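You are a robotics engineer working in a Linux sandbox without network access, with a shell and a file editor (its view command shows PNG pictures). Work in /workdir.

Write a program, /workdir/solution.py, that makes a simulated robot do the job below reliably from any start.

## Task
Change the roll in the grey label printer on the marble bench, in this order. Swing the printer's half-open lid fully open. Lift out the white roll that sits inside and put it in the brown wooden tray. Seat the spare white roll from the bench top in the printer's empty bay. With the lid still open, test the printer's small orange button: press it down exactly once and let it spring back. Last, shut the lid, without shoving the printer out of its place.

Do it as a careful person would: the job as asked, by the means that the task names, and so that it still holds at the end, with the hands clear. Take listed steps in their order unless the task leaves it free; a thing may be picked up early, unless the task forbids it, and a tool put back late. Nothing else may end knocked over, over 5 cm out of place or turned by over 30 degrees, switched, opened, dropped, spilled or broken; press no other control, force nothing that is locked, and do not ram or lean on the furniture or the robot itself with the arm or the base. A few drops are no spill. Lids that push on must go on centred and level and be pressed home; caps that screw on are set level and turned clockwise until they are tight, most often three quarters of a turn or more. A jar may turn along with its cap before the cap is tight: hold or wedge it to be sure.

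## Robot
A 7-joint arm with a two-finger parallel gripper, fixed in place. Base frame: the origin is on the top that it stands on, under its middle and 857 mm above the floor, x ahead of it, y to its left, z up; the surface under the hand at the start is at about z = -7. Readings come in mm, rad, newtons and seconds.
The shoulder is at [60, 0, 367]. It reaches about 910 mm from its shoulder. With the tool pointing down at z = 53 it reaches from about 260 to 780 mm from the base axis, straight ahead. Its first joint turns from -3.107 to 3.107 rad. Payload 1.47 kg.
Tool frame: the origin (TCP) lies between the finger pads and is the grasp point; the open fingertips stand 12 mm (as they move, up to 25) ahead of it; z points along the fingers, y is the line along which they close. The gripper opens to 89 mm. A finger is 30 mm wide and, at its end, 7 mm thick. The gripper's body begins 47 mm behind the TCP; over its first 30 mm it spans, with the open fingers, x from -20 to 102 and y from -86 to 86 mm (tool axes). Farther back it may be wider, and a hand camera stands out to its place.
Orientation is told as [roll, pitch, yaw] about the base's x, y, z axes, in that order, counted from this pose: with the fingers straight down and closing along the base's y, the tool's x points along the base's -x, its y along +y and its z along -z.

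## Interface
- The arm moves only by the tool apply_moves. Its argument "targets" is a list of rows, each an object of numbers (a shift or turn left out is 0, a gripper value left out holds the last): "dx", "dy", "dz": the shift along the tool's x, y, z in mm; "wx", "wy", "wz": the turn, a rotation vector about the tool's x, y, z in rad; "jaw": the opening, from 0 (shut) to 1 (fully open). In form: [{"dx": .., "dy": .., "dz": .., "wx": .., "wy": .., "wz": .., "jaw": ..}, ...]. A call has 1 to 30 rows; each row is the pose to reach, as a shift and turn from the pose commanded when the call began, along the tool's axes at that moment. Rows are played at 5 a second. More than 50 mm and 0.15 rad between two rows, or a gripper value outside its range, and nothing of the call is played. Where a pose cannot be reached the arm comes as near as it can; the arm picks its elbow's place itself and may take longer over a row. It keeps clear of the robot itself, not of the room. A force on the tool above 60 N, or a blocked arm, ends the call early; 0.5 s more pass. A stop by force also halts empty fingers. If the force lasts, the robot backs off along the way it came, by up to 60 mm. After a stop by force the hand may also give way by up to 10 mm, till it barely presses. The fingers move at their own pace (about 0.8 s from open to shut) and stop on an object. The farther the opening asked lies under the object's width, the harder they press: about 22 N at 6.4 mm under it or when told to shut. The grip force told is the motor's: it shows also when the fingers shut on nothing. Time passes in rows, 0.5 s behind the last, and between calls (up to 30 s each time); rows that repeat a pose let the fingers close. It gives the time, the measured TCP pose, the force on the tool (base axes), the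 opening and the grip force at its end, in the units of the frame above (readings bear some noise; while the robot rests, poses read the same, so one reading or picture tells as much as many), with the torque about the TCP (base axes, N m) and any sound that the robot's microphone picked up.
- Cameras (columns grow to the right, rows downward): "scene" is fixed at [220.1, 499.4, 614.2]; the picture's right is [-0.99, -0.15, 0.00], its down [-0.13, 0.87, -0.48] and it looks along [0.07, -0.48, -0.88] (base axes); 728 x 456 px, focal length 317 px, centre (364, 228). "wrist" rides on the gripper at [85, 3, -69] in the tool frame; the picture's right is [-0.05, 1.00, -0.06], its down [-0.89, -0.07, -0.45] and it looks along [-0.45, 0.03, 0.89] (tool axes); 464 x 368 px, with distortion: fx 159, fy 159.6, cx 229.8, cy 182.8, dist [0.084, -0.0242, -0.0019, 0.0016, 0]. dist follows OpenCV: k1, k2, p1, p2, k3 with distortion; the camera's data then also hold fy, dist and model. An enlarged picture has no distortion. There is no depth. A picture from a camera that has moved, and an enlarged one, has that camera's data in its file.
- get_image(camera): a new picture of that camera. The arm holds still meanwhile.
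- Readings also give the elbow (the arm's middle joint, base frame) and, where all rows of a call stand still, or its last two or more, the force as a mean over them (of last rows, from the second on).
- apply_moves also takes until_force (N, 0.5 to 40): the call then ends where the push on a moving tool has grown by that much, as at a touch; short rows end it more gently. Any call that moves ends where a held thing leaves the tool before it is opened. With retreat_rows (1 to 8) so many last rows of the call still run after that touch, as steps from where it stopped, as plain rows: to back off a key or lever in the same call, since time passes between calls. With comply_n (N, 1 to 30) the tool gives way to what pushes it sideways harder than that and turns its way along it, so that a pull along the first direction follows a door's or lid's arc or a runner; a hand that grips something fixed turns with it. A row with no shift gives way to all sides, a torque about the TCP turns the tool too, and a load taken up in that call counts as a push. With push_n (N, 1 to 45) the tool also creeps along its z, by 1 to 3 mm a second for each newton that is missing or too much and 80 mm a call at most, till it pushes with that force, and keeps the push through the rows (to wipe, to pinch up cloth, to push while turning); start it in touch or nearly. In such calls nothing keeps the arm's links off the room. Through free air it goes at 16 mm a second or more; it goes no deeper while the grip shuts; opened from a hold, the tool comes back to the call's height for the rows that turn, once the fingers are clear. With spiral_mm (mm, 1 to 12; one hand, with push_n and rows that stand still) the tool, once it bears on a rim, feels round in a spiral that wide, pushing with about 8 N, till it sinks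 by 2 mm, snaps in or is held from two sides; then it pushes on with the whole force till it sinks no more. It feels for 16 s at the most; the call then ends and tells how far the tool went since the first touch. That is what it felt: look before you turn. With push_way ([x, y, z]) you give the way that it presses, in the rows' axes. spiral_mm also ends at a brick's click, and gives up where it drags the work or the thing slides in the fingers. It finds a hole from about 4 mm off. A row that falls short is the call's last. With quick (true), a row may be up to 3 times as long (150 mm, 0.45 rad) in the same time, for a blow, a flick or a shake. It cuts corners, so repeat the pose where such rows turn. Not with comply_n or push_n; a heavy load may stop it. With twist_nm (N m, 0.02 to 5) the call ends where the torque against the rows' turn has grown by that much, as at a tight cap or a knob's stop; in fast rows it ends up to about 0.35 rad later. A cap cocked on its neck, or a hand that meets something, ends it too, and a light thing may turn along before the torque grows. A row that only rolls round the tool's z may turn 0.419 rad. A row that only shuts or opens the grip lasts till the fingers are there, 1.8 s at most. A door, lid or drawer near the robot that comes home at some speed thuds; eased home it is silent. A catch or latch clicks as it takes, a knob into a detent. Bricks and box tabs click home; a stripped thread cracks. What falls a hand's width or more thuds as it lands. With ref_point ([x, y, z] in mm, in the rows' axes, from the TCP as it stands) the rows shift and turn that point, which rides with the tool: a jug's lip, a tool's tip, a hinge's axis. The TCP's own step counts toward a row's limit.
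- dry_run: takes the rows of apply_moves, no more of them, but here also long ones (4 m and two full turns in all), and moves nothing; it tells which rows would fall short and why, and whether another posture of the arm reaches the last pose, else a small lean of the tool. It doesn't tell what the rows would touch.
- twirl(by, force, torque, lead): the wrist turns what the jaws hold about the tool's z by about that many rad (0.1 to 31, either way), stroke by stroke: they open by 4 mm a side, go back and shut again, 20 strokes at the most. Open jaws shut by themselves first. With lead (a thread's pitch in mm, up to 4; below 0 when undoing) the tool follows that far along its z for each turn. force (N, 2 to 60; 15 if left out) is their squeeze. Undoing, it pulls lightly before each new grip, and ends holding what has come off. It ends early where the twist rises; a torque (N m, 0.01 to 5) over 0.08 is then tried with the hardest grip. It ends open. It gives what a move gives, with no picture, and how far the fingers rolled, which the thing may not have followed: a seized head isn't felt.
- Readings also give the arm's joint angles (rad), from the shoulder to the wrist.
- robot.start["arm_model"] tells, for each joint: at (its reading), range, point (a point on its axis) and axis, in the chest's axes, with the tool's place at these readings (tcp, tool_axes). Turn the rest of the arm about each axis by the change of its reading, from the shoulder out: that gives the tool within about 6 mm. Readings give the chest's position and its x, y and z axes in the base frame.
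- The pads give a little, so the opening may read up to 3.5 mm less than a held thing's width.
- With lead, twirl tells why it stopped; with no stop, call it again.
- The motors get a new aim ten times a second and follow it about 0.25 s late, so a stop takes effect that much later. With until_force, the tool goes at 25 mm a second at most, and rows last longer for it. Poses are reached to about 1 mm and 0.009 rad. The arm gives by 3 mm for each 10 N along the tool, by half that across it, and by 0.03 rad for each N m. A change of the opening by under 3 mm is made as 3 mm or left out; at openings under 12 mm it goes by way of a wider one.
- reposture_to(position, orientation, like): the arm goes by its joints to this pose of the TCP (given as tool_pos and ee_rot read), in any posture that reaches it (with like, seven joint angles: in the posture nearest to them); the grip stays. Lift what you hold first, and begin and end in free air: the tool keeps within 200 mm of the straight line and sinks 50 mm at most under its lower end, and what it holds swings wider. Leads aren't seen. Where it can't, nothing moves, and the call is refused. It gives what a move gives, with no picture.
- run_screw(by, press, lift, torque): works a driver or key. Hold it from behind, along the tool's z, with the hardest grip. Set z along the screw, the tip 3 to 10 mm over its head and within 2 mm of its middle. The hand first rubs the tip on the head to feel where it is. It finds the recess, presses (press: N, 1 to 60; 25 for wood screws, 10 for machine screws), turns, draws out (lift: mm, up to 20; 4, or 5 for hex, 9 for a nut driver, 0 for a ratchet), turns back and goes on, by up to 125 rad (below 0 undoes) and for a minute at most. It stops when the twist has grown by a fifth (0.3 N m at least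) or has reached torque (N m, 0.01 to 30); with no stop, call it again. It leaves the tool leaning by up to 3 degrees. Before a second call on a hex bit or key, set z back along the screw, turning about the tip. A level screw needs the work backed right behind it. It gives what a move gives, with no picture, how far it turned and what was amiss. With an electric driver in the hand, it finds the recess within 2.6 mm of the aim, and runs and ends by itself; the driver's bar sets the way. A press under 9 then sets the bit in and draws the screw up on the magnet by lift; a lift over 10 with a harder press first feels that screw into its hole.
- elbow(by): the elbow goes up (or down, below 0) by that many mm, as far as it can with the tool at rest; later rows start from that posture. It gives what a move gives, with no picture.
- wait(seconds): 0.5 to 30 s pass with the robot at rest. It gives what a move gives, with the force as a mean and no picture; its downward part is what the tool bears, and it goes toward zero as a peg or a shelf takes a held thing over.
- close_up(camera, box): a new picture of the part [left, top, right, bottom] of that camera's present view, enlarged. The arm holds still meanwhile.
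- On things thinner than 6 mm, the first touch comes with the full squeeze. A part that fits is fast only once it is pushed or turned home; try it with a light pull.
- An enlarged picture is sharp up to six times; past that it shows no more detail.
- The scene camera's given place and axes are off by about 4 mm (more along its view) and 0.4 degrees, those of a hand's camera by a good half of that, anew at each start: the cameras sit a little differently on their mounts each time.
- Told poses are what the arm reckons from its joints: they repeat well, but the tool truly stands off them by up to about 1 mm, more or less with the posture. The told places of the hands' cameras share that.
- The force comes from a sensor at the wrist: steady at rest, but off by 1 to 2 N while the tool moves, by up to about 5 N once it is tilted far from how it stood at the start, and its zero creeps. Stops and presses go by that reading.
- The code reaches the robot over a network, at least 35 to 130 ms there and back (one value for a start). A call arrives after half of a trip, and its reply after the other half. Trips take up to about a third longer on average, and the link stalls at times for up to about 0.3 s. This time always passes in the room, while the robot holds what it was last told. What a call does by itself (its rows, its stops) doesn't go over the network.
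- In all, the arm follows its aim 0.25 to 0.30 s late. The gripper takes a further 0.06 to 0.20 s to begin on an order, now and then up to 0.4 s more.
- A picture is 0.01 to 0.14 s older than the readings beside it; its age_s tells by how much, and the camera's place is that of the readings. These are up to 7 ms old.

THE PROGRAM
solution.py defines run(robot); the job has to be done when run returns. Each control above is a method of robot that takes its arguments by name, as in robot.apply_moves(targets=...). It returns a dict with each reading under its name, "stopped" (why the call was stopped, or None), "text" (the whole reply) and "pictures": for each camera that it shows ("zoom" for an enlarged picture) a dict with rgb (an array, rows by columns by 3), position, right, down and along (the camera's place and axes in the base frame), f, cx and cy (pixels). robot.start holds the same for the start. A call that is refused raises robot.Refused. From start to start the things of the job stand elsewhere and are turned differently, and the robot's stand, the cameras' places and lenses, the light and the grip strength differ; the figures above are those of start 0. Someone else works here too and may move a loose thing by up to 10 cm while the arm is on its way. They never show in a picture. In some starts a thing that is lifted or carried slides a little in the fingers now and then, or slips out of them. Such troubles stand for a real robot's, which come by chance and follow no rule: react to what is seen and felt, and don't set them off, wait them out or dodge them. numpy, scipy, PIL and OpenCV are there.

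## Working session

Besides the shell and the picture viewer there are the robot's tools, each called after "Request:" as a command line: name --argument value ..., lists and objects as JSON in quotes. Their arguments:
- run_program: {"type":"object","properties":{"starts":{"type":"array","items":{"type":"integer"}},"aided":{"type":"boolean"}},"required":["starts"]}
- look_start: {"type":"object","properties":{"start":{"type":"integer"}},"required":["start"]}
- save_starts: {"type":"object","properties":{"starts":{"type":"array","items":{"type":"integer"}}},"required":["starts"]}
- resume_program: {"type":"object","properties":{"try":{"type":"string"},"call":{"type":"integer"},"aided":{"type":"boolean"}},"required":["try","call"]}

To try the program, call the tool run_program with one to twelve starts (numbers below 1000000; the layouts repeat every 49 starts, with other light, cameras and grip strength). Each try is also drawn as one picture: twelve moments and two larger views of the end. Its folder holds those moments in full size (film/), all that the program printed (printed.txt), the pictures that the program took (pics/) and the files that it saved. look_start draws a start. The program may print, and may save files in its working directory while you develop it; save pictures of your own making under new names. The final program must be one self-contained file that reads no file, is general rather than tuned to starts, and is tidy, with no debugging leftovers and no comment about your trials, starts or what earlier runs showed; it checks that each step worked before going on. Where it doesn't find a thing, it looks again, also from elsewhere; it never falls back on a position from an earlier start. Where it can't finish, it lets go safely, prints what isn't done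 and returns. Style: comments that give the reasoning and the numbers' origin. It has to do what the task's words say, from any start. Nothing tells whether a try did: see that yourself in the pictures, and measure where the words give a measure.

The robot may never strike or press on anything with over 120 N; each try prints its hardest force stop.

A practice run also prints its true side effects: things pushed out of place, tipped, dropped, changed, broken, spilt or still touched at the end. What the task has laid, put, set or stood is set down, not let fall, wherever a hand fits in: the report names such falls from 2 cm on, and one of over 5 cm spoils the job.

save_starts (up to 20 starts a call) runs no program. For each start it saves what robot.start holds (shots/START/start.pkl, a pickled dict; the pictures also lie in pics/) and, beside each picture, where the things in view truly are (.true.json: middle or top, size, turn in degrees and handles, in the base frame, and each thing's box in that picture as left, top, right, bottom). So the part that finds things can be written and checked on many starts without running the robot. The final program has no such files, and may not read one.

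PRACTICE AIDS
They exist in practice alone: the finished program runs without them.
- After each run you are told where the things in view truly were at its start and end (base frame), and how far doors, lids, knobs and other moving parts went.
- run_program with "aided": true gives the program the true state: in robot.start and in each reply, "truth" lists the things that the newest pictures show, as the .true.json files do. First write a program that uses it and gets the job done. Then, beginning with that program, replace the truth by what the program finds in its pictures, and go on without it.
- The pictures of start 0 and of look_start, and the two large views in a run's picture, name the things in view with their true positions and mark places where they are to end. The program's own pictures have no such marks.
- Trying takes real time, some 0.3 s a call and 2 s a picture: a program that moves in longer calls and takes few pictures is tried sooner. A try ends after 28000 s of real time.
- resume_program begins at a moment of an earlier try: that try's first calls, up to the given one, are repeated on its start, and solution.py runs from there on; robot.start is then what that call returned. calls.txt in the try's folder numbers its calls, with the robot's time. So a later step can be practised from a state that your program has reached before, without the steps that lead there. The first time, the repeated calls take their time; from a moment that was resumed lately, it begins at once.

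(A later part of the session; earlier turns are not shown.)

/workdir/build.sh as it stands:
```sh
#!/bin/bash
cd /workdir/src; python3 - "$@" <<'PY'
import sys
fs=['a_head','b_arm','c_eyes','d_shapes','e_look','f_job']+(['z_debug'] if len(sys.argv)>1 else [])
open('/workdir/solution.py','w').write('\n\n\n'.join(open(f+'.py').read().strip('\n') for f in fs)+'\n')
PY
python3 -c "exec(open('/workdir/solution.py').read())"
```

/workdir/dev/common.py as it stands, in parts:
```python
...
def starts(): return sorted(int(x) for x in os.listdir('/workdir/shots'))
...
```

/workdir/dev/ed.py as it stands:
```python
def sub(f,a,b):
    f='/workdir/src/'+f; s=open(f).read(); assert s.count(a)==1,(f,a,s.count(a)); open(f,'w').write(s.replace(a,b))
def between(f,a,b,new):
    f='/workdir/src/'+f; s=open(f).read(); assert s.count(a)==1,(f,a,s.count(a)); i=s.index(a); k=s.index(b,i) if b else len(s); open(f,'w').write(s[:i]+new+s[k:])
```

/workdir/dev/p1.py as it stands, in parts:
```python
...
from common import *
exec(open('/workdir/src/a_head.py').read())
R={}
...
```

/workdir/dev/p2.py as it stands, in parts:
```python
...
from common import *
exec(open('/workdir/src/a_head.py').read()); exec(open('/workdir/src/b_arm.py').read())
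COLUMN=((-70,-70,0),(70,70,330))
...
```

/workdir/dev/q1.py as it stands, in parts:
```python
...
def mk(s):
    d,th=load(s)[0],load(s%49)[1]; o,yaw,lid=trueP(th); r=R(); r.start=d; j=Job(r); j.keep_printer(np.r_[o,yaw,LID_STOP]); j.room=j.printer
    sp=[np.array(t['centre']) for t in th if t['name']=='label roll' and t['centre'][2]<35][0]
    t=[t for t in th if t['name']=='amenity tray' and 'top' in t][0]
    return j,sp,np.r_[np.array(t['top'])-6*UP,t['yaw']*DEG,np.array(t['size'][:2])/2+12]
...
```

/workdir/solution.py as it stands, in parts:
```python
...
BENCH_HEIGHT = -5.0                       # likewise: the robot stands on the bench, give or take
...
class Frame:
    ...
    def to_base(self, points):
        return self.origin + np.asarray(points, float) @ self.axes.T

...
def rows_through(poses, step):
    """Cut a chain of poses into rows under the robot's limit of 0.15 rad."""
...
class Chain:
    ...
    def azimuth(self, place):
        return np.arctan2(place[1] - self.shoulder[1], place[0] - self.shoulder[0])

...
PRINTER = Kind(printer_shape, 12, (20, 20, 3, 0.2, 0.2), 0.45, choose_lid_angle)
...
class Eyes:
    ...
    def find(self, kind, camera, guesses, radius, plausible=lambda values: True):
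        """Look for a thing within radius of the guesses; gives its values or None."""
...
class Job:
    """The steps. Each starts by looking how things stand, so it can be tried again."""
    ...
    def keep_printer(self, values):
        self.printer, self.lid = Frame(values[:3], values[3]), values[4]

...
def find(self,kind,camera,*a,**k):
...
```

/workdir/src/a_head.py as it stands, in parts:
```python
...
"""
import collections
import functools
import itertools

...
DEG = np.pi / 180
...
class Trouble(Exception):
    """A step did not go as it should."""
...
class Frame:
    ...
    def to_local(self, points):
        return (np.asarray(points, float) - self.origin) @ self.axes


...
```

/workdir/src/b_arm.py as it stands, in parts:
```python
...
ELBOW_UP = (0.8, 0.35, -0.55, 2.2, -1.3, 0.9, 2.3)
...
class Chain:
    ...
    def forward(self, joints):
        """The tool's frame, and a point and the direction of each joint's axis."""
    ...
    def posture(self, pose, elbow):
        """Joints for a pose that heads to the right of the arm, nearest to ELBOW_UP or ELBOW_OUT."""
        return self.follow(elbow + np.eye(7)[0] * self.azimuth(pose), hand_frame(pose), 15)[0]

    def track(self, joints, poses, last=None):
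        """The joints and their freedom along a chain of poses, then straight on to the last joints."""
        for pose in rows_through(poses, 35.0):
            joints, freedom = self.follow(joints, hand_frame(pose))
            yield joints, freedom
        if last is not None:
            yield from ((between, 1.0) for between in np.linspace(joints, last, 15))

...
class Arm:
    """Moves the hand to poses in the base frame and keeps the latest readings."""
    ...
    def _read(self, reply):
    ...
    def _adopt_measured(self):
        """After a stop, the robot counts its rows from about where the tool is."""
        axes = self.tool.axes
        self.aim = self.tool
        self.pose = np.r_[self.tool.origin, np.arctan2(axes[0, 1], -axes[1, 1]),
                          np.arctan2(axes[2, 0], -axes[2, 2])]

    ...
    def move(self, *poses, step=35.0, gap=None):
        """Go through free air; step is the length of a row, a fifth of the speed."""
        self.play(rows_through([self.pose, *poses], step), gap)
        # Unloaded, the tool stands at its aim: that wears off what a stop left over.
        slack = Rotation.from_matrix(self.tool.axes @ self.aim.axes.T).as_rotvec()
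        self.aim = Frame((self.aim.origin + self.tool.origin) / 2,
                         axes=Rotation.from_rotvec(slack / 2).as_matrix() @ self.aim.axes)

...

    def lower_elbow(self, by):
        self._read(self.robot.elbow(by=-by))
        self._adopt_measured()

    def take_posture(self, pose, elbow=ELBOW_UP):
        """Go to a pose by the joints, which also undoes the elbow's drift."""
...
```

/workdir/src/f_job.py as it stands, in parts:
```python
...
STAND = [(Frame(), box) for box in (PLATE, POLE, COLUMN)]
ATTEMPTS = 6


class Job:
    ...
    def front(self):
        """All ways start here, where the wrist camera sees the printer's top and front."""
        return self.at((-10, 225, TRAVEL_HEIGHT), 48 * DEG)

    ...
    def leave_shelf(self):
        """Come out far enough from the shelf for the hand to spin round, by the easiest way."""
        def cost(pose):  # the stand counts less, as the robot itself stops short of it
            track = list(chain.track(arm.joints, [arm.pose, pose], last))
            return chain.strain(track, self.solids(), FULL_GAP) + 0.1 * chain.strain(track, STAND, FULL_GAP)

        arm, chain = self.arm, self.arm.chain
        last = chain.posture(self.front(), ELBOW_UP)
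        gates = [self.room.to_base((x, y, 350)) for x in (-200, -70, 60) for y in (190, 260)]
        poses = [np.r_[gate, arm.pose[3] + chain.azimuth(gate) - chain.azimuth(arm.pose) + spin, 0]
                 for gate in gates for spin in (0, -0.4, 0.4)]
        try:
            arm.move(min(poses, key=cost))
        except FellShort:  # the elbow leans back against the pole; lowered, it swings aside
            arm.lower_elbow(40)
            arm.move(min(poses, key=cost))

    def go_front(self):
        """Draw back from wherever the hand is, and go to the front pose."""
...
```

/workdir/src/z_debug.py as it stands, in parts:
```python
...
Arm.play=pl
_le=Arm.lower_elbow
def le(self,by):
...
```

```bash
cd /workdir/dev && cp -r ../src src_v5 && python3 - <<'E'
from ed import *
sub('b_arm.py','''    def lower_elbow(self, by):
        self._read(self.robot.elbow(by=-by))
        self._adopt_measured()

''','')
between('z_debug.py','_le=Arm.lower_elbow',None,'')
sub('f_job.py','''        try:
            arm.move(min(poses, key=cost))
        except FellShort:  # the elbow leans back against the pole; lowered, it swings aside
            arm.lower_elbow(40)
            arm.move(min(poses, key=cost))
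''','''        gate = min(poses, key=cost)
        # The robot holds its elbow off the pole, and then gains only about 1 cm with each call.
        for _ in range(15):
            with contextlib.suppress(FellShort):
                arm.move(gate)
                return
        raise Trouble("the elbow does not get past the robot's pole")
''')
sub('a_head.py','import collections\n','import collections\nimport contextlib\n')
sub('f_job.py','ATTEMPTS = 6\n','ATTEMPTS = 10           # each slip or moved thing uses one up\n')
E
cd .. && bash build.sh debug && echo ok
```

```text
ok
```

Request:
run_program --starts '[64,55,149,153,162]' --aided true

```text
start 64: the program ran to its end; ended at 258 s after 217 calls; force stops 0; side effects: none; picture: runs/032_start64/film.png
truly, at the start (base frame, mm): label printer lid middle [615.0, 59.0, 138.0], turned to 45.0 degrees (shut 0.0, open 105.0); label roll middle [602.0, 74.0, 42.0], turned -141.0 degrees; amenity tray top [627.0, 345.0, -3.0], turned 122.0 degrees; label roll middle [236.0, 220.0, 16.0], turned -50.0 degrees; hand cream tube middle [388.0, -268.0, 524.0], turned -144.0 degrees; toothpaste tube middle [443.0, -226.0, 524.0], turned -128.0 degrees; toothpaste tube middle [499.0, -180.0, 524.0], turned -139.0 degrees; hand cream tube middle [429.0, -315.0, 524.0], turned -123.0 degrees; hand cream tube middle [282.0, -355.0, 524.0], turned -156.0 degrees; toothpaste tube middle [484.0, -271.0, 524.0], turned -140.0 degrees; toothpaste tube middle [548.0, -137.0, 524.0], turned -160.0 degrees; toothpaste tube middle [534.0, -226.0, 524.0], turned -138.0 degrees; hand cream tube middle [323.0, -404.0, 524.0], turned -127.0 degrees; sun cream tube middle [232.0, -401.0, 524.0], turned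 -142.0 degrees; toothpaste tube middle [591.0, -184.0, 524.0], turned -152.0 degrees; sun cream tube middle [270.0, -445.0, 524.0], turned -157.0 degrees
truly, at the end (base frame, mm): label printer lid middle [604.0, 74.0, 100.0], turned to -0.0 degrees (shut 0.0, open 105.0); label roll middle [625.0, 348.0, 22.0], turned -119.0 degrees; amenity tray top [627.0, 345.0, -3.0], turned 122.0 degrees; print button middle [527.0, 111.0, 66.0], slid to -0.0 (shut 0.0, open 3.0); label printer middle [579.0, 104.0, 41.0], turned -140.0 degrees; amenity tray middle [627.0, 345.0, 3.0], turned 122.0 degrees; wrapped jasmine soap middle [249.0, 21.0, 1.0], turned -122.0 degrees; label printer cord middle [714.0, -33.0, 38.0]; mini shampoo bottle middle [337.0, -86.0, 30.0], turned -131.0 degrees; toothbrush charger middle [821.0, 115.0, 22.0], turned -141.0 degrees; label printer plug middle [767.0, -111.0, 161.0], turned -141.0 degrees; spares drawer middle [310.0, 256.0, -188.0], slid to -0.0 (shut 0.0, open 336.0); steriliser box start button middle [872.0, 297.0, 26.0], slid to -0.0 (shut 0.0, open 3.0); toothbrush middle [822.0, 429.0, -1.0], turned -142.0 degrees; toothbrush charger plug middle [891.0, -9.0, 161.0], turned -141.0 degrees
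truly, parts that move: label printer lid turns from 0 (shut) to 105 (open) degrees: 45 at the start, -0 to 105 on the way, -0 at the end; print button slides from 0 (shut) to 3 (open) mm: -0 at the start, -0 to 3 on the way, -0 at the end; spares drawer slides from 0 (shut) to 336 (open) mm: -0 at the start, -0 to -0 on the way, -0 at the end; steriliser box start button slides from 0 (shut) to 3 (open) mm: -0 at the start, -0 to -0 on the way, -0 at the end; steriliser box lid turns from 0 (shut) to 105 (open) degrees: -0 at the start, -0 to -0 on the way, -0 at the end; battery drawer slides from 0 (shut) to 336 (open) mm: 0 at the start, 0 to 0 on the way, 0 at the end
The roll is changed, the button tested and the lid shut.

start 55: the program ran to its end; ended at 192 s after 190 calls; force stops 0; side effects: none; picture: runs/032_start55/film.png
truly, at the start (base frame, mm): label printer lid middle [627.0, 128.0, 144.0], turned to 52.7 degrees (shut 0.0, open 105.0); label roll middle [607.0, 145.0, 44.0], turned -131.0 degrees; amenity tray top [476.0, 549.0, 0.0], turned 163.0 degrees; label roll middle [252.0, 108.0, 18.0], turned 29.0 degrees; hand cream tube middle [454.0, -228.0, 528.0], turned -134.0 degrees; toothpaste tube middle [501.0, -178.0, 528.0], turned -118.0 degrees; hand cream tube middle [456.0, -320.0, 528.0], turned -145.0 degrees; hand cream tube middle [502.0, -268.0, 528.0], turned -113.0 degrees; sun cream tube middle [323.0, -386.0, 528.0], turned -132.0 degrees; toothpaste tube middle [548.0, -123.0, 528.0], turned -130.0 degrees; hand cream tube middle [413.0, -373.0, 528.0], turned -118.0 degrees; toothpaste tube middle [549.0, -215.0, 528.0], turned -130.0 degrees; sun cream tube middle [277.0, -437.0, 528.0],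 turned -117.0 degrees; toothpaste tube middle [590.0, -162.0, 528.0], turned -128.0 degrees; toothpaste tube middle [590.0, -72.0, 528.0], turned -150.0 degrees; sun cream tube middle [322.0, -478.0, 528.0], turned -119.0 degrees
truly, at the end (base frame, mm): label printer lid middle [627.0, 128.0, 144.0], turned to 52.7 degrees (shut 0.0, open 105.0); label roll middle [607.0, 145.0, 44.0], turned -131.0 degrees; amenity tray top [476.0, 549.0, 0.0], turned 163.0 degrees; label roll middle [252.0, 108.0, 18.0], turned 29.0 degrees; print button middle [524.0, 169.0, 68.0], slid to -0.0 (shut 0.0, open 3.0); hand cream tube middle [454.0, -228.0, 528.0], turned -134.0 degrees; toothpaste tube middle [501.0, -178.0, 528.0], turned -118.0 degrees; toothpaste tube middle [548.0, -123.0, 528.0], turned -130.0 degrees; hand cream tube middle [502.0, -268.0, 528.0], turned -113.0 degrees; hand cream tube middle [456.0, -320.0, 528.0], turned -145.0 degrees; toothpaste tube middle [549.0, -215.0, 528.0], turned -130.0 degrees; toothpaste tube middle [590.0, -72.0, 528.0], turned -150.0 degrees; sun cream tube middle [323.0, -386.0, 528.0], turned -132.0 degrees; toothpaste tube middle [590.0, -162.0, 528.0], turned -128.0 degrees; sun cream tube middle [368.0, -423.0, 528.0], turned -147.0 degrees; toothpaste tube middle [639.0, -111.0, 528.0], turned -142.0 degrees
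truly, parts that move: label printer lid turns from 0 (shut) to 105 (open) degrees: 52.7 at the start, 52.7 to 52.7 on the way, 52.7 at the end; print button slides from 0 (shut) to 3 (open) mm: -0 at the start, -0 to -0 on the way, -0 at the end
find_printer: the elbow does not get past the robot's pole
find_printer: the elbow does not get past the robot's pole
find_printer: the elbow does not get past the robot's pole
find_printer: the elbow does not get past the robot's pole
find_printer: the elbow does not get past the robot's pole
find_printer: the elbow does not get past the robot's pole
find_printer: the elbow does not get past the robot's pole
find_printer: the elbow does not get past the robot's pole
find_printer: the elbow does not get past the robot's pole
find_printer: the elbow does not get past the robot's pole
Not done: finding the printer, opening the lid, putting the old roll in the tray, seating the spare roll, pressing the button, seeing the button spring back, shutting the lid.

start 149: the program ran to its end; ended at 250 s after 201 calls; force stops 0; side effects: none; picture: runs/032_start149/film.png
truly, at the start (base frame, mm): label printer lid middle [565.0, 68.0, 143.0], turned to 41.6 degrees (shut 0.0, open 105.0); label roll middle [553.0, 81.0, 50.0], turned -137.0 degrees; amenity tray top [461.0, 428.0, 5.0], turned -101.0 degrees; label roll middle [195.0, 260.0, 24.0], turned -11.0 degrees; print button middle [474.0, 114.0, 74.0], slid to -0.0 (shut 0.0, open 3.0); label printer middle [526.0, 110.0, 49.0], turned -137.0 degrees; mini lotion bottle middle [776.0, 118.0, 520.0], turned -161.0 degrees; wrapped jasmine soap middle [215.0, 30.0, 7.0], turned -163.0 degrees
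truly, at the end (base frame, mm): label printer lid middle [554.0, 80.0, 107.0], turned to -0.0 degrees (shut 0.0, open 105.0); label roll middle [459.0, 428.0, 30.0], turned -103.0 degrees; print button middle [475.0, 113.0, 74.0], slid to -0.0 (shut 0.0, open 3.0); label printer middle [528.0, 109.0, 49.0], turned -138.0 degrees; amenity tray middle [461.0, 428.0, 11.0], turned -101.0 degrees; wrapped jasmine soap middle [215.0, 30.0, 7.0], turned -163.0 degrees; label printer cord middle [671.0, -20.0, 45.0]; mini shampoo bottle middle [310.0, -124.0, 40.0], turned -179.0 degrees; toothbrush charger middle [770.0, 135.0, 29.0], turned -137.0 degrees; label printer plug middle [729.0, -94.0, 169.0], turned -137.0 degrees; spares drawer middle [251.0, 245.0, -181.0], slid to 0.0 (shut 0.0, open 336.0); steriliser box start button middle [809.0, 320.0, 33.0], slid to -0.0 (shut 0.0, open 3.0); toothbrush charger plug middle [847.0, 15.0, 169.0], turned -137.0 degrees
truly, parts that move: label printer lid turns from 0 (shut) to 105 (open) degrees: 41.6 at the start, -0 to 105 on the way, -0 at the end; print button slides from 0 (shut) to 3 (open) mm: -0 at the start, -0 to 3 on the way, -0 at the end; spares drawer slides from 0 (shut) to 336 (open) mm: 0 at the start, 0 to 0 on the way, 0 at the end; steriliser box start button slides from 0 (shut) to 3 (open) mm: -0 at the start, -0 to -0 on the way, -0 at the end; steriliser box lid turns from 0 (shut) to 105 (open) degrees: -0 at the start, -0 to -0 on the way, -0 at the end; battery drawer slides from 0 (shut) to 336 (open) mm: 0 at the start, 0 to 0 on the way, 0 at the end
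The roll is changed, the button tested and the lid shut.

start 153: the program ran to its end; ended at 222 s after 198 calls; force stops 0; side effects: none; picture: runs/032_start153/film.png
truly, at the start (base frame, mm): label printer lid middle [627.0, 128.0, 144.0], turned to 52.7 degrees (shut 0.0, open 105.0); label roll middle [607.0, 145.0, 44.0], turned -131.0 degrees; amenity tray top [476.0, 549.0, 0.0], turned 163.0 degrees; label roll middle [252.0, 108.0, 18.0], turned 29.0 degrees; print button middle [524.0, 169.0, 68.0], slid to -0.0 (shut 0.0, open 3.0)
truly, at the end (base frame, mm): label printer lid middle [607.0, 145.0, 101.0], turned to -0.0 degrees (shut 0.0, open 105.0); label roll middle [484.0, 547.0, 25.0], turned -97.0 degrees; amenity tray top [476.0, 549.0, 0.0], turned 163.0 degrees; print button middle [525.0, 168.0, 68.0], slid to -0.0 (shut 0.0, open 3.0); label printer middle [578.0, 171.0, 43.0], turned -131.0 degrees; wrapped jasmine soap middle [315.0, -5.0, 2.0], turned 11.0 degrees; amenity tray middle [476.0, 549.0, 7.0], turned 163.0 degrees; label printer cord middle [735.0, 58.0, 40.0]; toothbrush charger middle [816.0, 222.0, 24.0], turned -131.0 degrees; mini shampoo bottle middle [373.0, -98.0, 33.0], turned -108.0 degrees; label printer plug middle [801.0, -9.0, 163.0], turned -131.0 degrees; spares drawer middle [288.0, 275.0, -186.0], slid to 0.0 (shut 0.0, open 336.0); steriliser box start button middle [835.0, 411.0, 27.0], slid to -0.0 (shut 0.0, open 3.0); toothbrush charger plug middle [906.0, 112.0, 163.0], turned -131.0 degrees
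truly, parts that move: label printer lid turns from 0 (shut) to 105 (open) degrees: 52.7 at the start, -0 to 105 on the way, -0 at the end; print button slides from 0 (shut) to 3 (open) mm: -0 at the start, -0 to 3 on the way, -0 at the end; spares drawer slides from 0 (shut) to 336 (open) mm: 0 at the start, 0 to 0 on the way, 0 at the end; steriliser box start button slides from 0 (shut) to 3 (open) mm: -0 at the start, -0 to -0 on the way, -0 at the end; steriliser box lid turns from 0 (shut) to 105 (open) degrees: -0 at the start, -0 to -0 on the way, -0 at the end; battery drawer slides from 0 (shut) to 336 (open) mm: 0 at the start, 0 to 0 on the way, 0 at the end; battery charger contact cover turns from 0 (shut) to 105 (open) degrees: -0 at the start, -0 to -0 on the way, -0 at the end
The roll is changed, the button tested and the lid shut.

start 162: the program ran to its end; ended at 238 s after 197 calls; force stops 0; side effects: none; picture: runs/032_start162/film.png
truly, at the start (base frame, mm): label printer lid middle [615.0, 59.0, 138.0], turned to 45.0 degrees (shut 0.0, open 105.0); label roll middle [602.0, 74.0, 42.0], turned -141.0 degrees; amenity tray top [627.0, 345.0, -3.0], turned 122.0 degrees; label roll middle [236.0, 220.0, 16.0], turned -50.0 degrees; hand cream tube middle [388.0, -268.0, 524.0], turned -144.0 degrees; toothpaste tube middle [443.0, -226.0, 524.0], turned -128.0 degrees; toothpaste tube middle [499.0, -180.0, 524.0], turned -139.0 degrees; hand cream tube middle [429.0, -315.0, 524.0], turned -123.0 degrees; toothpaste tube middle [484.0, -271.0, 524.0], turned -140.0 degrees; hand cream tube middle [375.0, -359.0, 524.0], turned -155.0 degrees; toothpaste tube middle [548.0, -137.0, 524.0], turned -160.0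 degrees; toothpaste tube middle [534.0, -226.0, 524.0], turned -138.0 degrees; sun cream tube middle [232.0, -401.0, 524.0], turned -142.0 degrees; toothpaste tube middle [591.0, -184.0, 524.0], turned -152.0 degrees; sun cream tube middle [270.0, -445.0, 524.0], turned -157.0 degrees; sun cream tube middle [178.0, -444.0, 524.0], turned -127.0 degrees
truly, at the end (base frame, mm): label printer lid middle [602.0, 75.0, 100.0], turned to -0.0 degrees (shut 0.0, open 105.0); label roll middle [626.0, 346.0, 22.0], turned -118.0 degrees; amenity tray top [627.0, 345.0, -3.0], turned 122.0 degrees; print button middle [526.0, 112.0, 66.0], slid to -0.0 (shut 0.0, open 3.0); label printer middle [578.0, 105.0, 41.0], turned -141.0 degrees; amenity tray middle [627.0, 345.0, 3.0], turned 122.0 degrees; wrapped jasmine soap middle [249.0, 21.0, 1.0], turned -122.0 degrees; label printer cord middle [713.0, -33.0, 38.0]; mini shampoo bottle middle [337.0, -86.0, 30.0], turned -131.0 degrees; toothbrush charger middle [821.0, 115.0, 22.0], turned -141.0 degrees; label printer plug middle [767.0, -111.0, 161.0], turned -141.0 degrees; spares drawer middle [310.0, 256.0, -188.0], slid to 0.0 (shut 0.0, open 336.0); steriliser box start button middle [872.0, 297.0, 26.0], slid to -0.0 (shut 0.0, open 3.0); toothbrush middle [822.0, 429.0, -1.0], turned -142.0 degrees; toothbrush charger plug middle [891.0, -9.0, 161.0], turned -141.0 degrees
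truly, parts that move: label printer lid turns from 0 (shut) to 105 (open) degrees: 45 at the start, -0 to 105 on the way, -0 at the end; print button slides from 0 (shut) to 3 (open) mm: -0 at the start, -0 to 3 on the way, -0 at the end; spares drawer slides from 0 (shut) to 336 (open) mm: 0 at the start, 0 to 0 on the way, 0 at the end; steriliser box start button slides from 0 (shut) to 3 (open) mm: -0 at the start, -0 to -0 on the way, -0 at the end; steriliser box lid turns from 0 (shut) to 105 (open) degrees: -0 at the start, -0 to -0 on the way, -0 at the end
The roll is changed, the button tested and the lid shut.
```

```bash
cd /workdir && head -24 runs/032_start55/log.txt | cut -c1-220; echo; head -14 runs/025_start55/log.txt | cut -c1-220; echo; head -14 runs/032_start64/log.txt | cut -c1-220; echo; head -14 runs/031_start100/log.txt | cut -c1-220; cat dev/q1.py; cat dev/common.py
```

```text
  0.0    tr roll [607. 145.  44.] 0; tray [476. 549.   0.] 0; roll [252. 108.  18.] 0; gap 88.9
  0.0    pr [ 0.   0.   0.   0.  52.7] gap 88.9 [0. 0. 0.]
  6.1 find printer scene [649.7 117.2  -4.4   0.9   0.9] m 0.93 err [ 6.7  4.8  2.6 -0.1 -0.1 52.7] 10s
  7.2    >> ["out of reach, approached as far as the arm can: row 1 (row 1: the arm would meet the robot's body; short by 11.0 mm and 0.017 rad)"]
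  8.0    >> ["out of reach, approached as far as the arm can: row 1 (row 1: the arm would meet the robot's body; short by 27.0 mm and 0.035 rad)"]
  8.9    >> ["out of reach, approached as far as the arm can: row 1 (row 1: the arm would meet the robot's body; short by 29.0 mm and 0.052 rad)"]
  9.7    >> ["out of reach, approached as far as the arm can: row 1 (row 1: the arm would meet the robot's body; short by 29.0 mm and 0.052 rad)"]
 10.5    >> ["out of reach, approached as far as the arm can: row 1 (row 1: the arm would meet the robot's body; short by 31.0 mm and 0.052 rad)"]
 11.4    >> ["out of reach, approached as far as the arm can: row 1 (row 1: the arm would meet the robot's body; short by 33.0 mm and 0.052 rad)"]
 12.2    >> ["out of reach, approached as far as the arm can: row 1 (row 1: the arm would meet the robot's body; short by 33.0 mm and 0.052 rad)"]
 13.0    >> ["out of reach, approached as far as the arm can: row 1 (row 1: the arm would meet the robot's body; short by 33.0 mm and 0.052 rad)"]
 13.9    >> ["out of reach, approached as far as the arm can: row 1 (row 1: the arm would meet the robot's body; short by 33.0 mm and 0.052 rad)"]
 14.7    >> ["out of reach, approached as far as the arm can: row 1 (row 1: the arm would meet the robot's body; short by 33.0 mm and 0.052 rad)"]
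 15.5    >> ["out of reach, approached as far as the arm can: row 1 (row 1: the arm would meet the robot's body; short by 33.0 mm and 0.052 rad)"]
 16.4    >> ["out of reach, approached as far as the arm can: row 1 (row 1: the arm would meet the robot's body; short by 33.0 mm and 0.052 rad)"]
 17.2    >> ["out of reach, approached as far as the arm can: row 1 (row 1: the arm would meet the robot's body; short by 33.0 mm and 0.052 rad)"]
 18.1    >> ["out of reach, approached as far as the arm can: row 1 (row 1: the arm would meet the robot's body; short by 33.0 mm and 0.052 rad)"]
 18.9    >> ["out of reach, approached as far as the arm can: row 1 (row 1: the arm would meet the robot's body; short by 33.0 mm and 0.052 rad)"]
 18.9 TROUBLE the elbow does not get past the robot's pole [-388.4  116.6  421.4] [-0.9 -0.8  0.4  2.4  0.3  1.5  2.4]
 25.9 find printer scene [649.7 117.2  -4.4   0.9   0.9] m 0.92 err [ 6.7  4.8  2.6 -0.1 -0.1 52.7] 11s
 27.0    >> ["out of reach, approached as far as the arm can: row 1 (row 1: the arm would meet the robot's body; short by 33.0 mm and 0.035 rad)"]
 27.8    >> ["out of reach, approached as far as the arm can: row 1 (row 1: the arm would meet the robot's body; short by 33.0 mm and 0.035 rad)"]
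 28.6    >> ["out of reach, approached as far as the arm can: row 1 (row 1: the arm would meet the robot's body; short by 33.0 mm and 0.035 rad)"]
 29.4    >> ["out of reach, approached as far as the arm can: row 1 (row 1: the arm would meet the robot's body; short by 33.0 mm and 0.035 rad)"]

  0.0    tr roll [607. 145.  44.] 0; tray [476. 549.   0.] 0; roll [252. 108.  18.] 0; gap 88.9
  0.0    pr [ 0.   0.   0.   0.  52.7] gap 88.9 [0. 0. 0.]
  6.9 find printer scene [649.7 117.2  -4.4   0.9   0.9] m 0.93 err [ 6.7  4.8  2.6 -0.1 -0.1 52.7] 13s
  8.3    >> ["out of reach, approached as far as the arm can: row 2 (row 2: the arm would meet the robot's body; short by 20"]
  8.3 TROUBLE a pose was out of reach [-382.3  115.2  422.7] [-1.  -0.8  0.4  2.4  0.3  1.5  2.4]
 15.3 find printer scene [649.7 117.2  -4.5   0.9   0.9] m 0.93 err [ 6.7  4.8  2.5 -0.1 -0.1 52.7] 12s
 25.4    posture [-1.7 -0.6  1.9  1.6  0.6  1.4  2.7] [ 1.3  0.4 -0.4  2.2 -1.   0.9  2.3]
 31.3 find printer wrist [649.7 109.1  -6.4   0.9   0.9] m 0.85 err [ 0.5 -0.4  0.6 -0.3 -0.  52.7] 4s
 31.3 STEP open_lid [ 0.7 -3.4  2.1]
 37.4    feel False [ 0.1  0.5 -0.3] [0.2 0.2 0. ] 52.7
 41.6    pr [-0.1 -1.4  0.   0.  79.1] gap 30.0 [-0.   1.3  2.2]
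 48.3    feel False [ 0.3  0.3 -0.1] [ 0.1  0.1 -0.1] 79.1
 52.4    pr [  0.5  -2.2   0.    0.4 105. ] gap 30.0 [-2.9  0.9  4.9]
 62.3 find printer wrist [651.2 108.5  -6.9   0.9   1.8] m 0.82 err [  0.5   0.1   0.1  -0.2  -1.1 105. ] 4s

  0.0    tr roll [602.  74.  42.] 0; tray [627. 345.  -3.] 0; roll [236. 220.  16.] 0; gap 88.7
  0.0    pr [ 0.  0.  0.  0. 45.] gap 88.7 [0. 0. 0.]
  6.1 find printer scene [629.7  33.9  -4.2   0.7   0.8] m 0.94 err [-4.5  7.5  4.8 -0.3 -0.  45. ] 10s
  7.2    >> ["out of reach, approached as far as the arm can: row 1 (row 1: the arm would meet the robot's body; short by 26.0 mm and 0.035 rad)"]
  8.1    >> ["out of reach, approached as far as the arm can: row 1 (row 1: the arm would meet the robot's body; short by 24.0 mm and 0.035 rad)"]
  9.0    >> ["out of reach, approached as far as the arm can: row 1 (row 1: the arm would meet the robot's body; short by 18.0 mm and 0.017 rad)"]
 15.6    posture [-1.  -0.5  1.1  2.2  0.5  1.3  2.7] [ 1.2  0.3 -0.4  2.2 -0.9  0.9  2.3]
 21.5 find printer wrist [637.1  31.   -9.1   0.7   0.8] m 0.89 err [-0.6  0.6 -0.1 -0.2  0.1 45. ] 3s
 21.5 STEP open_lid [ 0.2 -2.8  0.6]
 27.6    feel False [-0.6 -0.4 -0. ] [-2.1 -1.5 -1.1] 45.0
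 31.8    pr [-0.6 -0.8  0.  -0.4 74.9] gap 29.9 [-1.9  2.4  3. ]
 38.7    feel False [-0.4 -0.7 -0.3] [-2.1 -1.1 -0.6] 75.0
 42.8    pr [ -0.6  -0.8   0.    0.  105. ] gap 29.9 [-3.6  1.7  4.2]
 52.3 find printer wrist [637.5  29.7  -9.    0.7   1.8] m 0.84 err [ -0.5   0.1   0.    0.2  -0.6 105. ] 3s

  0.0    tr roll [553.  81.  50.] 0; tray [461. 428.   5.] 0; roll [195. 260.  24.] 0; gap 88.8
  0.0    pr [ 0.   0.   0.   0.  41.6] gap 88.8 [0. 0. 0.]
  6.4 find printer scene [592.   48.5   1.    0.7   0.7] m 0.93 err [ 6.5  5.5  2.  -0.   0.5 41.6] 10s
  7.7    >> ["out of reach, approached as far as the arm can: row 2 (row 2: the arm would meet the robot's body; short by 31.0 mm and 0.105 rad)"]
  8.7    >> ['out of reach, approached as far as the arm can: row 1']
  8.7    elbow [-0.9 -0.8  0.3  2.4  0.2  1.5  2.3] [-0.9 -0.8  0.3  2.4  0.2  1.5  2.3] [-28.8 148.3 609.4] [-28.8 148.2 609.4]
  9.8    >> ["out of reach, approached as far as the arm can: row 1 (row 1: the arm would meet the robot's body; short by 17.0 mm and 0.052 rad)"]
  9.8 TROUBLE a pose was out of reach [-298.9   84.5  417.8] [-0.9 -0.8  0.4  2.4  0.3  1.5  2.3]
 16.3 find printer scene [591.9  48.5   1.1   0.7   0.7] m 0.92 err [ 6.5  5.6  2.1 -0.   0.5 41.6] 11s
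 24.3    posture [-1.4 -0.5  1.7  1.8  0.5  1.3  2.7] [ 1.3  0.2 -0.5  2.4 -1.   1.   2.4]
 30.3 find printer wrist [591.7  39.9  -1.5   0.8   0.7] m 0.91 err [ 0.5 -0.6 -0.5  0.1  0.2 41.6] 3s
 30.3 STEP open_lid [-0.6 -1.   1.8]
 36.4    feel False [-0.4 -0.   0.2] [-0.5 -0.6  0.1] 41.6
 40.6    pr [ 0.1 -1.4  0.   0.  73.1] gap 30.0 [0.7 1.6 2.1]
from v0 import *
for f in ('e_look','f_job'): exec(compile(open(f'/workdir/src/{f}.py').read(),f,'exec'))
class R: pass
def mk(s):
    d,th=load(s)[0],load(s%49)[1]; o,yaw,lid=trueP(th); r=R(); r.start=d; j=Job(r); j.keep_printer(np.r_[o,yaw,LID_STOP]); j.room=j.printer
    sp=[np.array(t['centre']) for t in th if t['name']=='label roll' and t['centre'][2]<35][0]
    t=[t for t in th if t['name']=='amenity tray' and 'top' in t][0]
    return j,sp,np.r_[np.array(t['top'])-6*UP,t['yaw']*DEG,np.array(t['size'][:2])/2+12]
def least(ch,track,solids,gap):
    hand, L = hand_balls(gap), np.full(4, np.inf); who=[0,0]
    for joints,freedom in track:
        room=[]
        for k,balls in enumerate(ch.balls(joints,hand)):
            M=np.array([box_distance(balls[:, :3], *solid) - balls[:, 3] for solid in solids]); room.append(M.min())
            if M.min()<L[2+k]: who[k]=tuple(map(int,np.unravel_index(M.argmin(),M.shape)))
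        L = np.minimum(L, [freedom, np.minimum(joints - ch.low, ch.high - joints).min(), *room])
    return L,who,joints
if __name__=='__main__':
  for s in starts():
    j,sp,tr=mk(s); ch=j.arm.chain
    if j.room.to_local(j.arm.pose[:3])[1]<150:
        got=[]; j.arm.move=got.append; j.leave_shelf()
        print(s,j.room.to_local(got[0][:3]),*least(ch,ch.track(j.arm.joints,[j.arm.pose,got[0]],ch.posture(j.front(),ELBOW_UP)),j.solids(),89)[:2])
import pickle, json, numpy as np, glob, os, cv2
np.set_printoptions(precision=2, suppress=True, linewidth=200)
def load(s):
    d=pickle.load(open(f'/workdir/shots/{s}/start.pkl','rb'))
    th={}
    for c in ('scene','wrist'):
        for t in json.load(open(f'/workdir/shots/{s}/pics/000_{c}.true.json'))['things']:
            k=(t['name'],tuple(t.get('centre',t.get('top'))))
            if k not in th: th[k]=t
    return d,list(th.values())
def starts(): return sorted(int(x) for x in os.listdir('/workdir/shots'))
def loadpic(f):
    f=f[:-4] if f.endswith('.png') else f
    j=json.load(open(f+'.json')); j={k:(np.array(v,float) if isinstance(v,list) else v) for k,v in j.items()}
    j['rgb']=cv2.imread(f+'.png')[:,:,::-1].copy(); return j
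def trueP(th):
    lid=[t for t in th if t['name']=='label printer lid'][0]
    rolls=sorted([t for t in th if t['name']=='label roll'],key=lambda t:-t['centre'][2])
    y1=np.arctan2(lid['axis'][1],lid['axis'][0]); y2=np.radians(rolls[0]['yaw']+180); y2=(y2+np.pi)%(2*np.pi)-np.pi
    return np.array(lid['pivot'])-[0,0,102],(y1+y2)/2,lid['now']
def box(x0,x1,y0,y1,z0,z1):
    c=np.array([[x,y,z] for x in(x0,x1) for y in (y0,y1) for z in (z0,z1)],float)
    return [(c[i],c[j]) for i in range(8) for j in range(i) if bin(i^j).count('1')==1]
def loadrun(run):
    """pictures of a run with their meta"""
    d=f'/workdir/runs/{run}'; M=[json.loads(l) for l in open(d+'/meta.jsonl')]
    fs=sorted(glob.glob(d+'/pics/*.png'))[2:]; out=[]; i=-1
    for f in fs:
        if 'zoom' not in f: i+=1
        out.append((f,M[i]))
    return out
```

View /workdir/runs/032_start55/film.png

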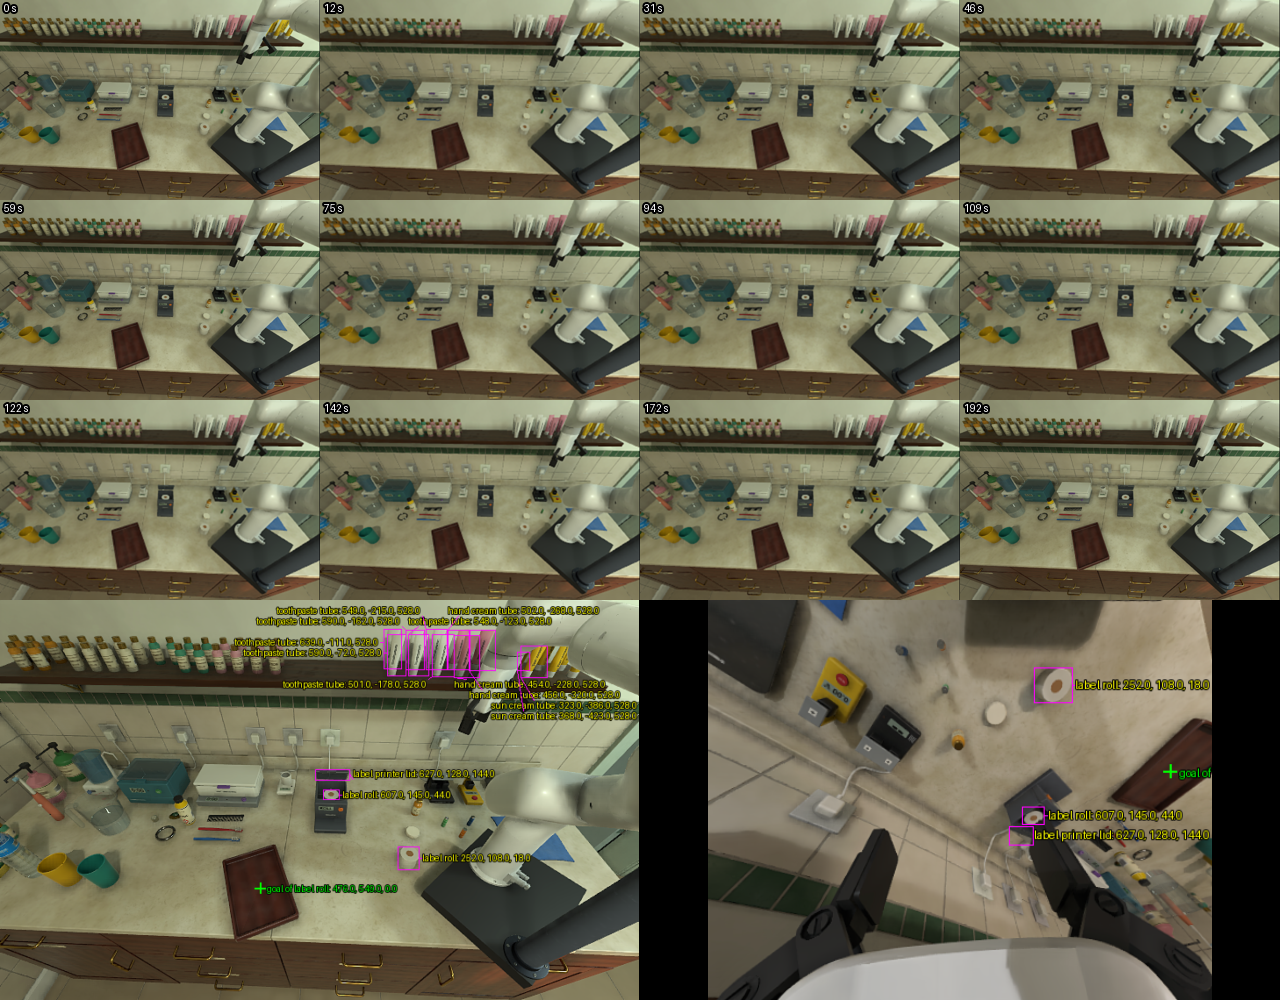

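```bash
cd /workdir/dev && cat > w1.py <<'E'
from q1 import *
for s in starts():
    j,sp,tr=mk(s); ch=j.arm.chain; a=j.arm
    loc=j.room.to_local(a.pose[:3])
    el=lambda q: np.hypot(*(ch.forward(q)[1][3][:2]-(-106,164)))
    last=ch.posture(j.front(),ELBOW_UP)
    if loc[1]<150:
        got=[]; j.arm.move=got.append; j.leave_shelf(); poses=[a.pose,got[0]]
    else: poses=[a.pose,a.pose]
    T=list(ch.track(a.joints,poses,last)); d=[el(q) for q,_ in T]
    if min(d)<135: print(s,'loc',loc.round(),'base',a.pose[:3].round(),(a.pose[3:]/DEG).round(),a.joints,'pole0 %.0f line %.0f joint %.0f'%(el(a.joints),min(d[:-15]),min(d[-15:])),j.room.to_local(poses[1][:3]).round(), 'base in room',j.room.to_local((60,0,0)).round()[:2])
print(ch.low,ch.high)
E
python3 w1.py; grep -l "would meet" ../runs/*/log.txt
```

```text
6 loc [-365.   55.  356.] base [ 369. -132.  349.] [180.   0.] [-1.13 -0.59  0.61  2.41  0.34  1.25  2.42] pole0 144 line 113 joint 150 [-70. 190. 350.] base in room [-467.  375.]
17 loc [-356.   82.  432.] base [ 375. -112.  423.] [180.  -0.] [-1.62 -0.9   0.81  2.18  0.61  1.65  2.17] pole0 218 line 188 joint 129 [ 60. 190. 350.] base in room [-479.  393.]
22 loc [-270.   80.  465.] base [395. -66. 457.] [180.   0.] [-1.65 -0.96  0.82  2.04  0.67  1.81  2.23] pole0 228 line 202 joint 100 [ 60. 190. 350.] base in room [-451.  369.]
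55 loc [-422.  111.  433.] base [ 289. -138.  426.] [180.   0.] [-1.   -0.77  0.3   2.37  0.21  1.53  2.35] pole0 89 line 70 joint 162 [-70. 190. 350.] base in room [-467.  375.]
64 loc [-358.  101.  442.] base [ 298. -118.  433.] [180.   0.] [-0.99 -0.79  0.34  2.34  0.24  1.56  2.39] pole0 86 line 78 joint 157 [-70. 190. 350.] base in room [-467.  343.]
70 loc [-327.  113.  456.] base [316. -48. 456.] [180.   0.] [-1.33 -1.02  0.59  2.24  0.51  1.81  2.27] pole0 155 line 129 joint 98 [ 60. 190. 350.] base in room [-450.  343.]
100 loc [-342.   76.  429.] base [ 289. -138.  428.] [180.   0.] [-0.96 -0.77  0.27  2.36  0.19  1.53  2.38] pole0 84 line 72 joint 226 [ 60. 190. 350.] base in room [-416.  333.]
106 loc [-360.   94.  393.] base [ 274. -166.  390.] [180.   0.] [-0.85 -0.74  0.14  2.48  0.1   1.4   2.38] pole0 78 line 75 joint 237 [ 60. 190. 350.] base in room [-413.  360.]
116 loc [-318.   89.  358.] base [ 376. -110.  357.] [180.  -0.] [-1.13 -0.63  0.65  2.39  0.38  1.29  2.45] pole0 138 line 118 joint 151 [-70. 190. 350.] base in room [-439.  402.]
120 loc [-302.   71.  451.] base [380. -96. 443.] [180.   0.] [-1.59 -0.89  0.79  2.12  0.59  1.71  2.21] pole0 212 line 181 joint 119 [ 60. 190. 350.] base in room [-451.  369.]
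[-3.05 -2.02 -3.05 -0.05 -3.05 -1.66 -3.05] [3.05 2.06 3.05 3.16 3.05 3.11 3.05]
../runs/025_start55/log.txt
../runs/030_start100/log.txt
../runs/030_start64/log.txt
../runs/031_start100/log.txt
../runs/031_start64/log.txt
../runs/032_start55/log.txt
../runs/032_start64/log.txt
```

```bash
cd /workdir && bash build.sh && cat >> solution.py <<'E'

def run(robot):
    np.set_printoptions(precision=2,suppress=True,linewidth=200)
    job=Job(robot); arm=job.arm; chain=arm.chain
    guesses = [(0, 0, BENCH_HEIGHT, yaw, 45 * DEG) for yaw in np.arange(15, 76, 15) * DEG]
    job.keep_printer(job.eyes.find(PRINTER,'scene',guesses,850)); job.room=job.printer
    def dry(poses):
        rows=[]
        for frame in map(hand_frame, rows_through([arm.pose,*poses],35.)):
            spin = Rotation.from_matrix(arm.aim.axes.T @ frame.axes).as_rotvec()
            rows.append(dict(zip(('dx', 'dy', 'dz', 'wx', 'wy', 'wz'), np.r_[arm.aim.to_local(frame.origin), spin].tolist())))
        return robot.dry_run(targets=rows[:30])
    el=lambda q: np.hypot(*(chain.forward(q)[1][3][:2]-(-106,164)))
    loc=job.room.to_local(arm.pose[:3]); first=True; out=[]
    for via in ((0,0,0),(0,0,-80),(0,0,-160),(0,-30,0),(0,-30,-80),(60,0,0),(60,0,-80),(60,0,-160),(100,-30,-80)):
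        for spin in (0,-.8,.8):
            gate=job.room.to_base((-70,190,350))
            h=arm.pose[3] + chain.azimuth(gate) - chain.azimuth(arm.pose)
            poses=[np.r_[job.room.to_base(loc+via),arm.pose[3]+spin/2,0],np.r_[gate,h+spin,0]]
            r=dry(poses)
            if first: print({k:v for k,v in r.items() if k!='pictures'}); first=False
            print(via,spin,'%.0f'%min(el(q) for q,_ in chain.track(arm.joints,[arm.pose,*poses])),r['text'][:150].replace('\n','|'),file=open('log.txt','a'))
E
```

```text
(no output)
```

Request:
run_program --starts '[55]' --aided true

```text
start 55: the program ran to its end; ended at 5 s after 30 calls; force stops 0; side effects: none; picture: runs/033_start55/film.png
truly, at the start (base frame, mm): label printer lid middle [627.0, 128.0, 144.0], turned to 52.7 degrees (shut 0.0, open 105.0); label roll middle [607.0, 145.0, 44.0], turned -131.0 degrees; amenity tray top [476.0, 549.0, 0.0], turned 163.0 degrees; label roll middle [252.0, 108.0, 18.0], turned 29.0 degrees; hand cream tube middle [454.0, -228.0, 528.0], turned -134.0 degrees; toothpaste tube middle [501.0, -178.0, 528.0], turned -118.0 degrees; hand cream tube middle [456.0, -320.0, 528.0], turned -145.0 degrees; hand cream tube middle [502.0, -268.0, 528.0], turned -113.0 degrees; sun cream tube middle [323.0, -386.0, 528.0], turned -132.0 degrees; toothpaste tube middle [548.0, -123.0, 528.0], turned -130.0 degrees; hand cream tube middle [413.0, -373.0, 528.0], turned -118.0 degrees; toothpaste tube middle [549.0, -215.0, 528.0], turned -130.0 degrees; sun cream tube middle [277.0, -437.0, 528.0], turned -117.0 degrees; toothpaste tube middle [590.0, -162.0, 528.0], turned -128.0 degrees; toothpaste tube middle [590.0, -72.0, 528.0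], turned -150.0 degrees; sun cream tube middle [322.0, -478.0, 528.0], turned -119.0 degrees
truly, at the end (base frame, mm): label printer lid middle [627.0, 128.0, 144.0], turned to 52.7 degrees (shut 0.0, open 105.0); label roll middle [607.0, 145.0, 44.0], turned -131.0 degrees; amenity tray top [476.0, 549.0, 0.0], turned 163.0 degrees; label roll middle [252.0, 108.0, 18.0], turned 29.0 degrees; print button middle [524.0, 169.0, 68.0], slid to -0.0 (shut 0.0, open 3.0); hand cream tube middle [454.0, -228.0, 528.0], turned -134.0 degrees; toothpaste tube middle [501.0, -178.0, 528.0], turned -118.0 degrees; hand cream tube middle [456.0, -320.0, 528.0], turned -145.0 degrees; hand cream tube middle [502.0, -268.0, 528.0], turned -113.0 degrees; sun cream tube middle [323.0, -386.0, 528.0], turned -132.0 degrees; toothpaste tube middle [548.0, -123.0, 528.0], turned -130.0 degrees; hand cream tube middle [413.0, -373.0, 528.0], turned -118.0 degrees; toothpaste tube middle [549.0, -215.0, 528.0], turned -130.0 degrees; sun cream tube middle [277.0, -437.0, 528.0], turned -117.0 degrees; toothpaste tube middle [590.0, -162.0, 528.0], turned -128.0 degrees; toothpaste tube middle [590.0, -72.0, 528.0], turned -150.0 degrees
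truly, parts that move: label printer lid turns from 0 (shut) to 105 (open) degrees: 52.7 at the start, 52.7 to 52.7 on the way, 52.7 at the end; print button slides from 0 (shut) to 3 (open) mm: -0 at the start, -0 to -0 on the way, -0 at the end
t the robot's body; short by 10.0 mm and 0.017 rad; another posture of the arm reaches the last pose)", 'truth': [{'name': 'label printer lid', 'centre': [627.0, 128.0, 144.0], 'handles': [[596.0, 155.0, 196.0]], 'moves': 'turns', 'axis': [0.65, 0.76, 0.0], 'pivot': [649.0, 109.0, 95.0], 'now': 52.7, 'shut_open': [0.0, 105.0]}, {'name': 'label roll', 'centre': [607.0, 145.0, 44.0], 'size': [60.0, 60.0, 50.0], 'yaw': -131.0, 'tilt': 0, 'foot_top_z': [19.0, 69.0]}, {'name': 'amenity tray', 'top': [476.0, 549.0, 0.0], 'size': [241.0, 156.0], 'yaw': 163.0}, {'name': 'label roll', 'centre': [252.0, 108.0, 18.0], 'size': [60.0, 60.0, 50.0], 'yaw': 29.0, 'tilt': 0, 'foot_top_z': [-7.0, 43.0]}, {'name': 'print button', 'centre': [524.0, 169.0, 68.0], 'handles': [[522.0, 171.0, 68.0]], 'moves': 'slides', 'axis': [0.76, -0.65, 0.0], 'now': -0.0, 'shut_open': [0.0, 3.0]}, {'name': 'hand cream tube', 'centre': [454.0, -228.0, 528.0], 'size': [38.0, 26.0, 109.0], 'yaw': -134.0, 'tilt': 0, 'foot_top_z': [473.0, 582.0]}, {'name': 'toothpaste tube', 'centre': [501.0, -178.0, 528.0], 'size': [38.0, 26.0, 109.0], 'yaw': -118.0, 'tilt': 0, 'foot_top_z': [473.0, 582.0]}, {'name': 'hand cream tube', 'centre': [456.0, -320.0, 528.0], 'size': [38.0, 26.0, 109.0], 'yaw': -145.0, 'tilt': 0, 'foot_top_z': [473.0, 582.0]}, {'name': 'hand cream tube', 'centre': [502.0, -268.0, 528.0], 'size': [38.0, 26.0, 109.0], 'yaw': -113.0, 'tilt': 0, 'foot_top_z': [473.0, 582.0]}, {'name': 'sun cream tube', 'centre': [323.0, -386.0, 528.0], 'size': [38.0, 26.0, 109.0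], 'yaw': -132.0, 'tilt': 0, 'foot_top_z': [473.0, 582.0]}, {'name': 'toothpaste tube', 'centre': [548.0, -123.0, 528.0], 'size': [38.0, 26.0, 109.0], 'yaw': -130.0, 'tilt': 0, 'foot_top_z': [473.0, 582.0]}, {'name': 'hand cream tube', 'centre': [413.0, -373.0, 528.0], 'size': [38.0, 26.0, 109.0], 'yaw': -118.0, 'tilt': 0, 'foot_top_z': [473.0, 582.0]}, {'name': 'toothpaste tube', 'centre': [549.0, -215.0, 528.0], 'size': [38.0, 26.0, 109.0], 'yaw': -130.0, 'tilt': 0, 'foot_top_z': [473.0, 582.0]}, {'name': 'sun cream tube', 'centre': [277.0, -437.0, 528.0], 'size': [38.0, 26.0, 109.0], 'yaw': -117.0, 'tilt': 0, 'foot_top_z': [473.0, 582.0]}, {'name': 'toothpaste tube', 'centre': [590.0, -162.0, 528.0], 'size': [38.0, 26.0, 109.0], 'yaw': -128.0, 'tilt': 0, 'foot_top_z': [473.0, 582.0]}, {'name': 'toothpaste tube', 'centre': [590.0, -72.0, 528.0], 'size': [38.0, 26.0, 109.0], 'yaw': -150.0, 'tilt': 0, 'foot_top_z': [473.0, 582.0]}]}
```

```bash
cd /workdir && cat runs/033_start55/log.txt; bash build.sh
```

```text
(0, 0, 0) 0 68 would fall short: row 1, 2, 3, 4, 5, 6, 7, 8, 9, 10, 11 (row 1: the arm would meet the robot's body; short by 10.0 mm and 0.017 rad; another posture o
(0, 0, 0) -0.8 80 would fall short: row 5, 6, 7, 8, 9, 10, 11, 12, 13, 14, 15 (row 5: the arm would meet the robot's body; short by 10.0 mm and 0.017 rad; another postu
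(0, 0, 0) 0.8 67 would fall short: row 5, 6, 7, 8, 9, 10, 11, 12, 13, 14, 15 (row 5: the arm would meet the robot's body; short by 21.0 mm and 0.087 rad; another postu
(0, 0, -80) 0 65 would fall short: row 4, 5, 6, 7, 8, 9, 10, 11, 12, 13, 14 (row 4: the arm would meet the robot's body; short by 29.0 mm and 0.07 rad; another posture
(0, 0, -80) -0.8 74 would fall short: row 5, 6, 7, 8, 9, 10, 11, 12, 13, 14, 15 (row 5: the arm would meet the robot's body; short by 29.0 mm and 0.052 rad; another postu
(0, 0, -80) 0.8 64 would fall short: row 5, 6, 7, 8, 9, 10, 11, 12, 13, 14, 15 (row 5: the arm would meet the robot's body; short by 31.0 mm and 0.122 rad; another postu
(0, 0, -160) 0 73 would fall short: row 8 (row 8: the arm would meet the robot's body; short by 31.0 mm and 0.087 rad; another posture of the arm reaches the last pose)
(0, 0, -160) -0.8 74 every row is in reach
(0, 0, -160) 0.8 77 would fall short: row 2, 3, 4, 5, 6, 7, 8, 9, 10, 11, 12, 13, 14, 15, 16 (row 2: the arm would meet the robot's body; short by 12.0 mm and 0.035 rad; 
(0, -30, 0) 0 85 every row is in reach
(0, -30, 0) -0.8 90 every row is in reach
(0, -30, 0) 0.8 87 every row is in reach
(0, -30, -80) 0 85 every row is in reach
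(0, -30, -80) -0.8 88 every row is in reach
(0, -30, -80) 0.8 89 every row is in reach
(60, 0, 0) 0 79 every row is in reach
(60, 0, 0) -0.8 88 every row is in reach
(60, 0, 0) 0.8 78 every row is in reach
(60, 0, -80) 0 77 every row is in reach
(60, 0, -80) -0.8 84 every row is in reach
(60, 0, -80) 0.8 76 every row is in reach
(60, 0, -160) 0 84 every row is in reach
(60, 0, -160) -0.8 88 every row is in reach
(60, 0, -160) 0.8 79 every row is in reach
(100, -30, -80) 0 92 every row is in reach
(100, -30, -80) -0.8 95 every row is in reach
(100, -30, -80) 0.8 89 every row is in reach
```

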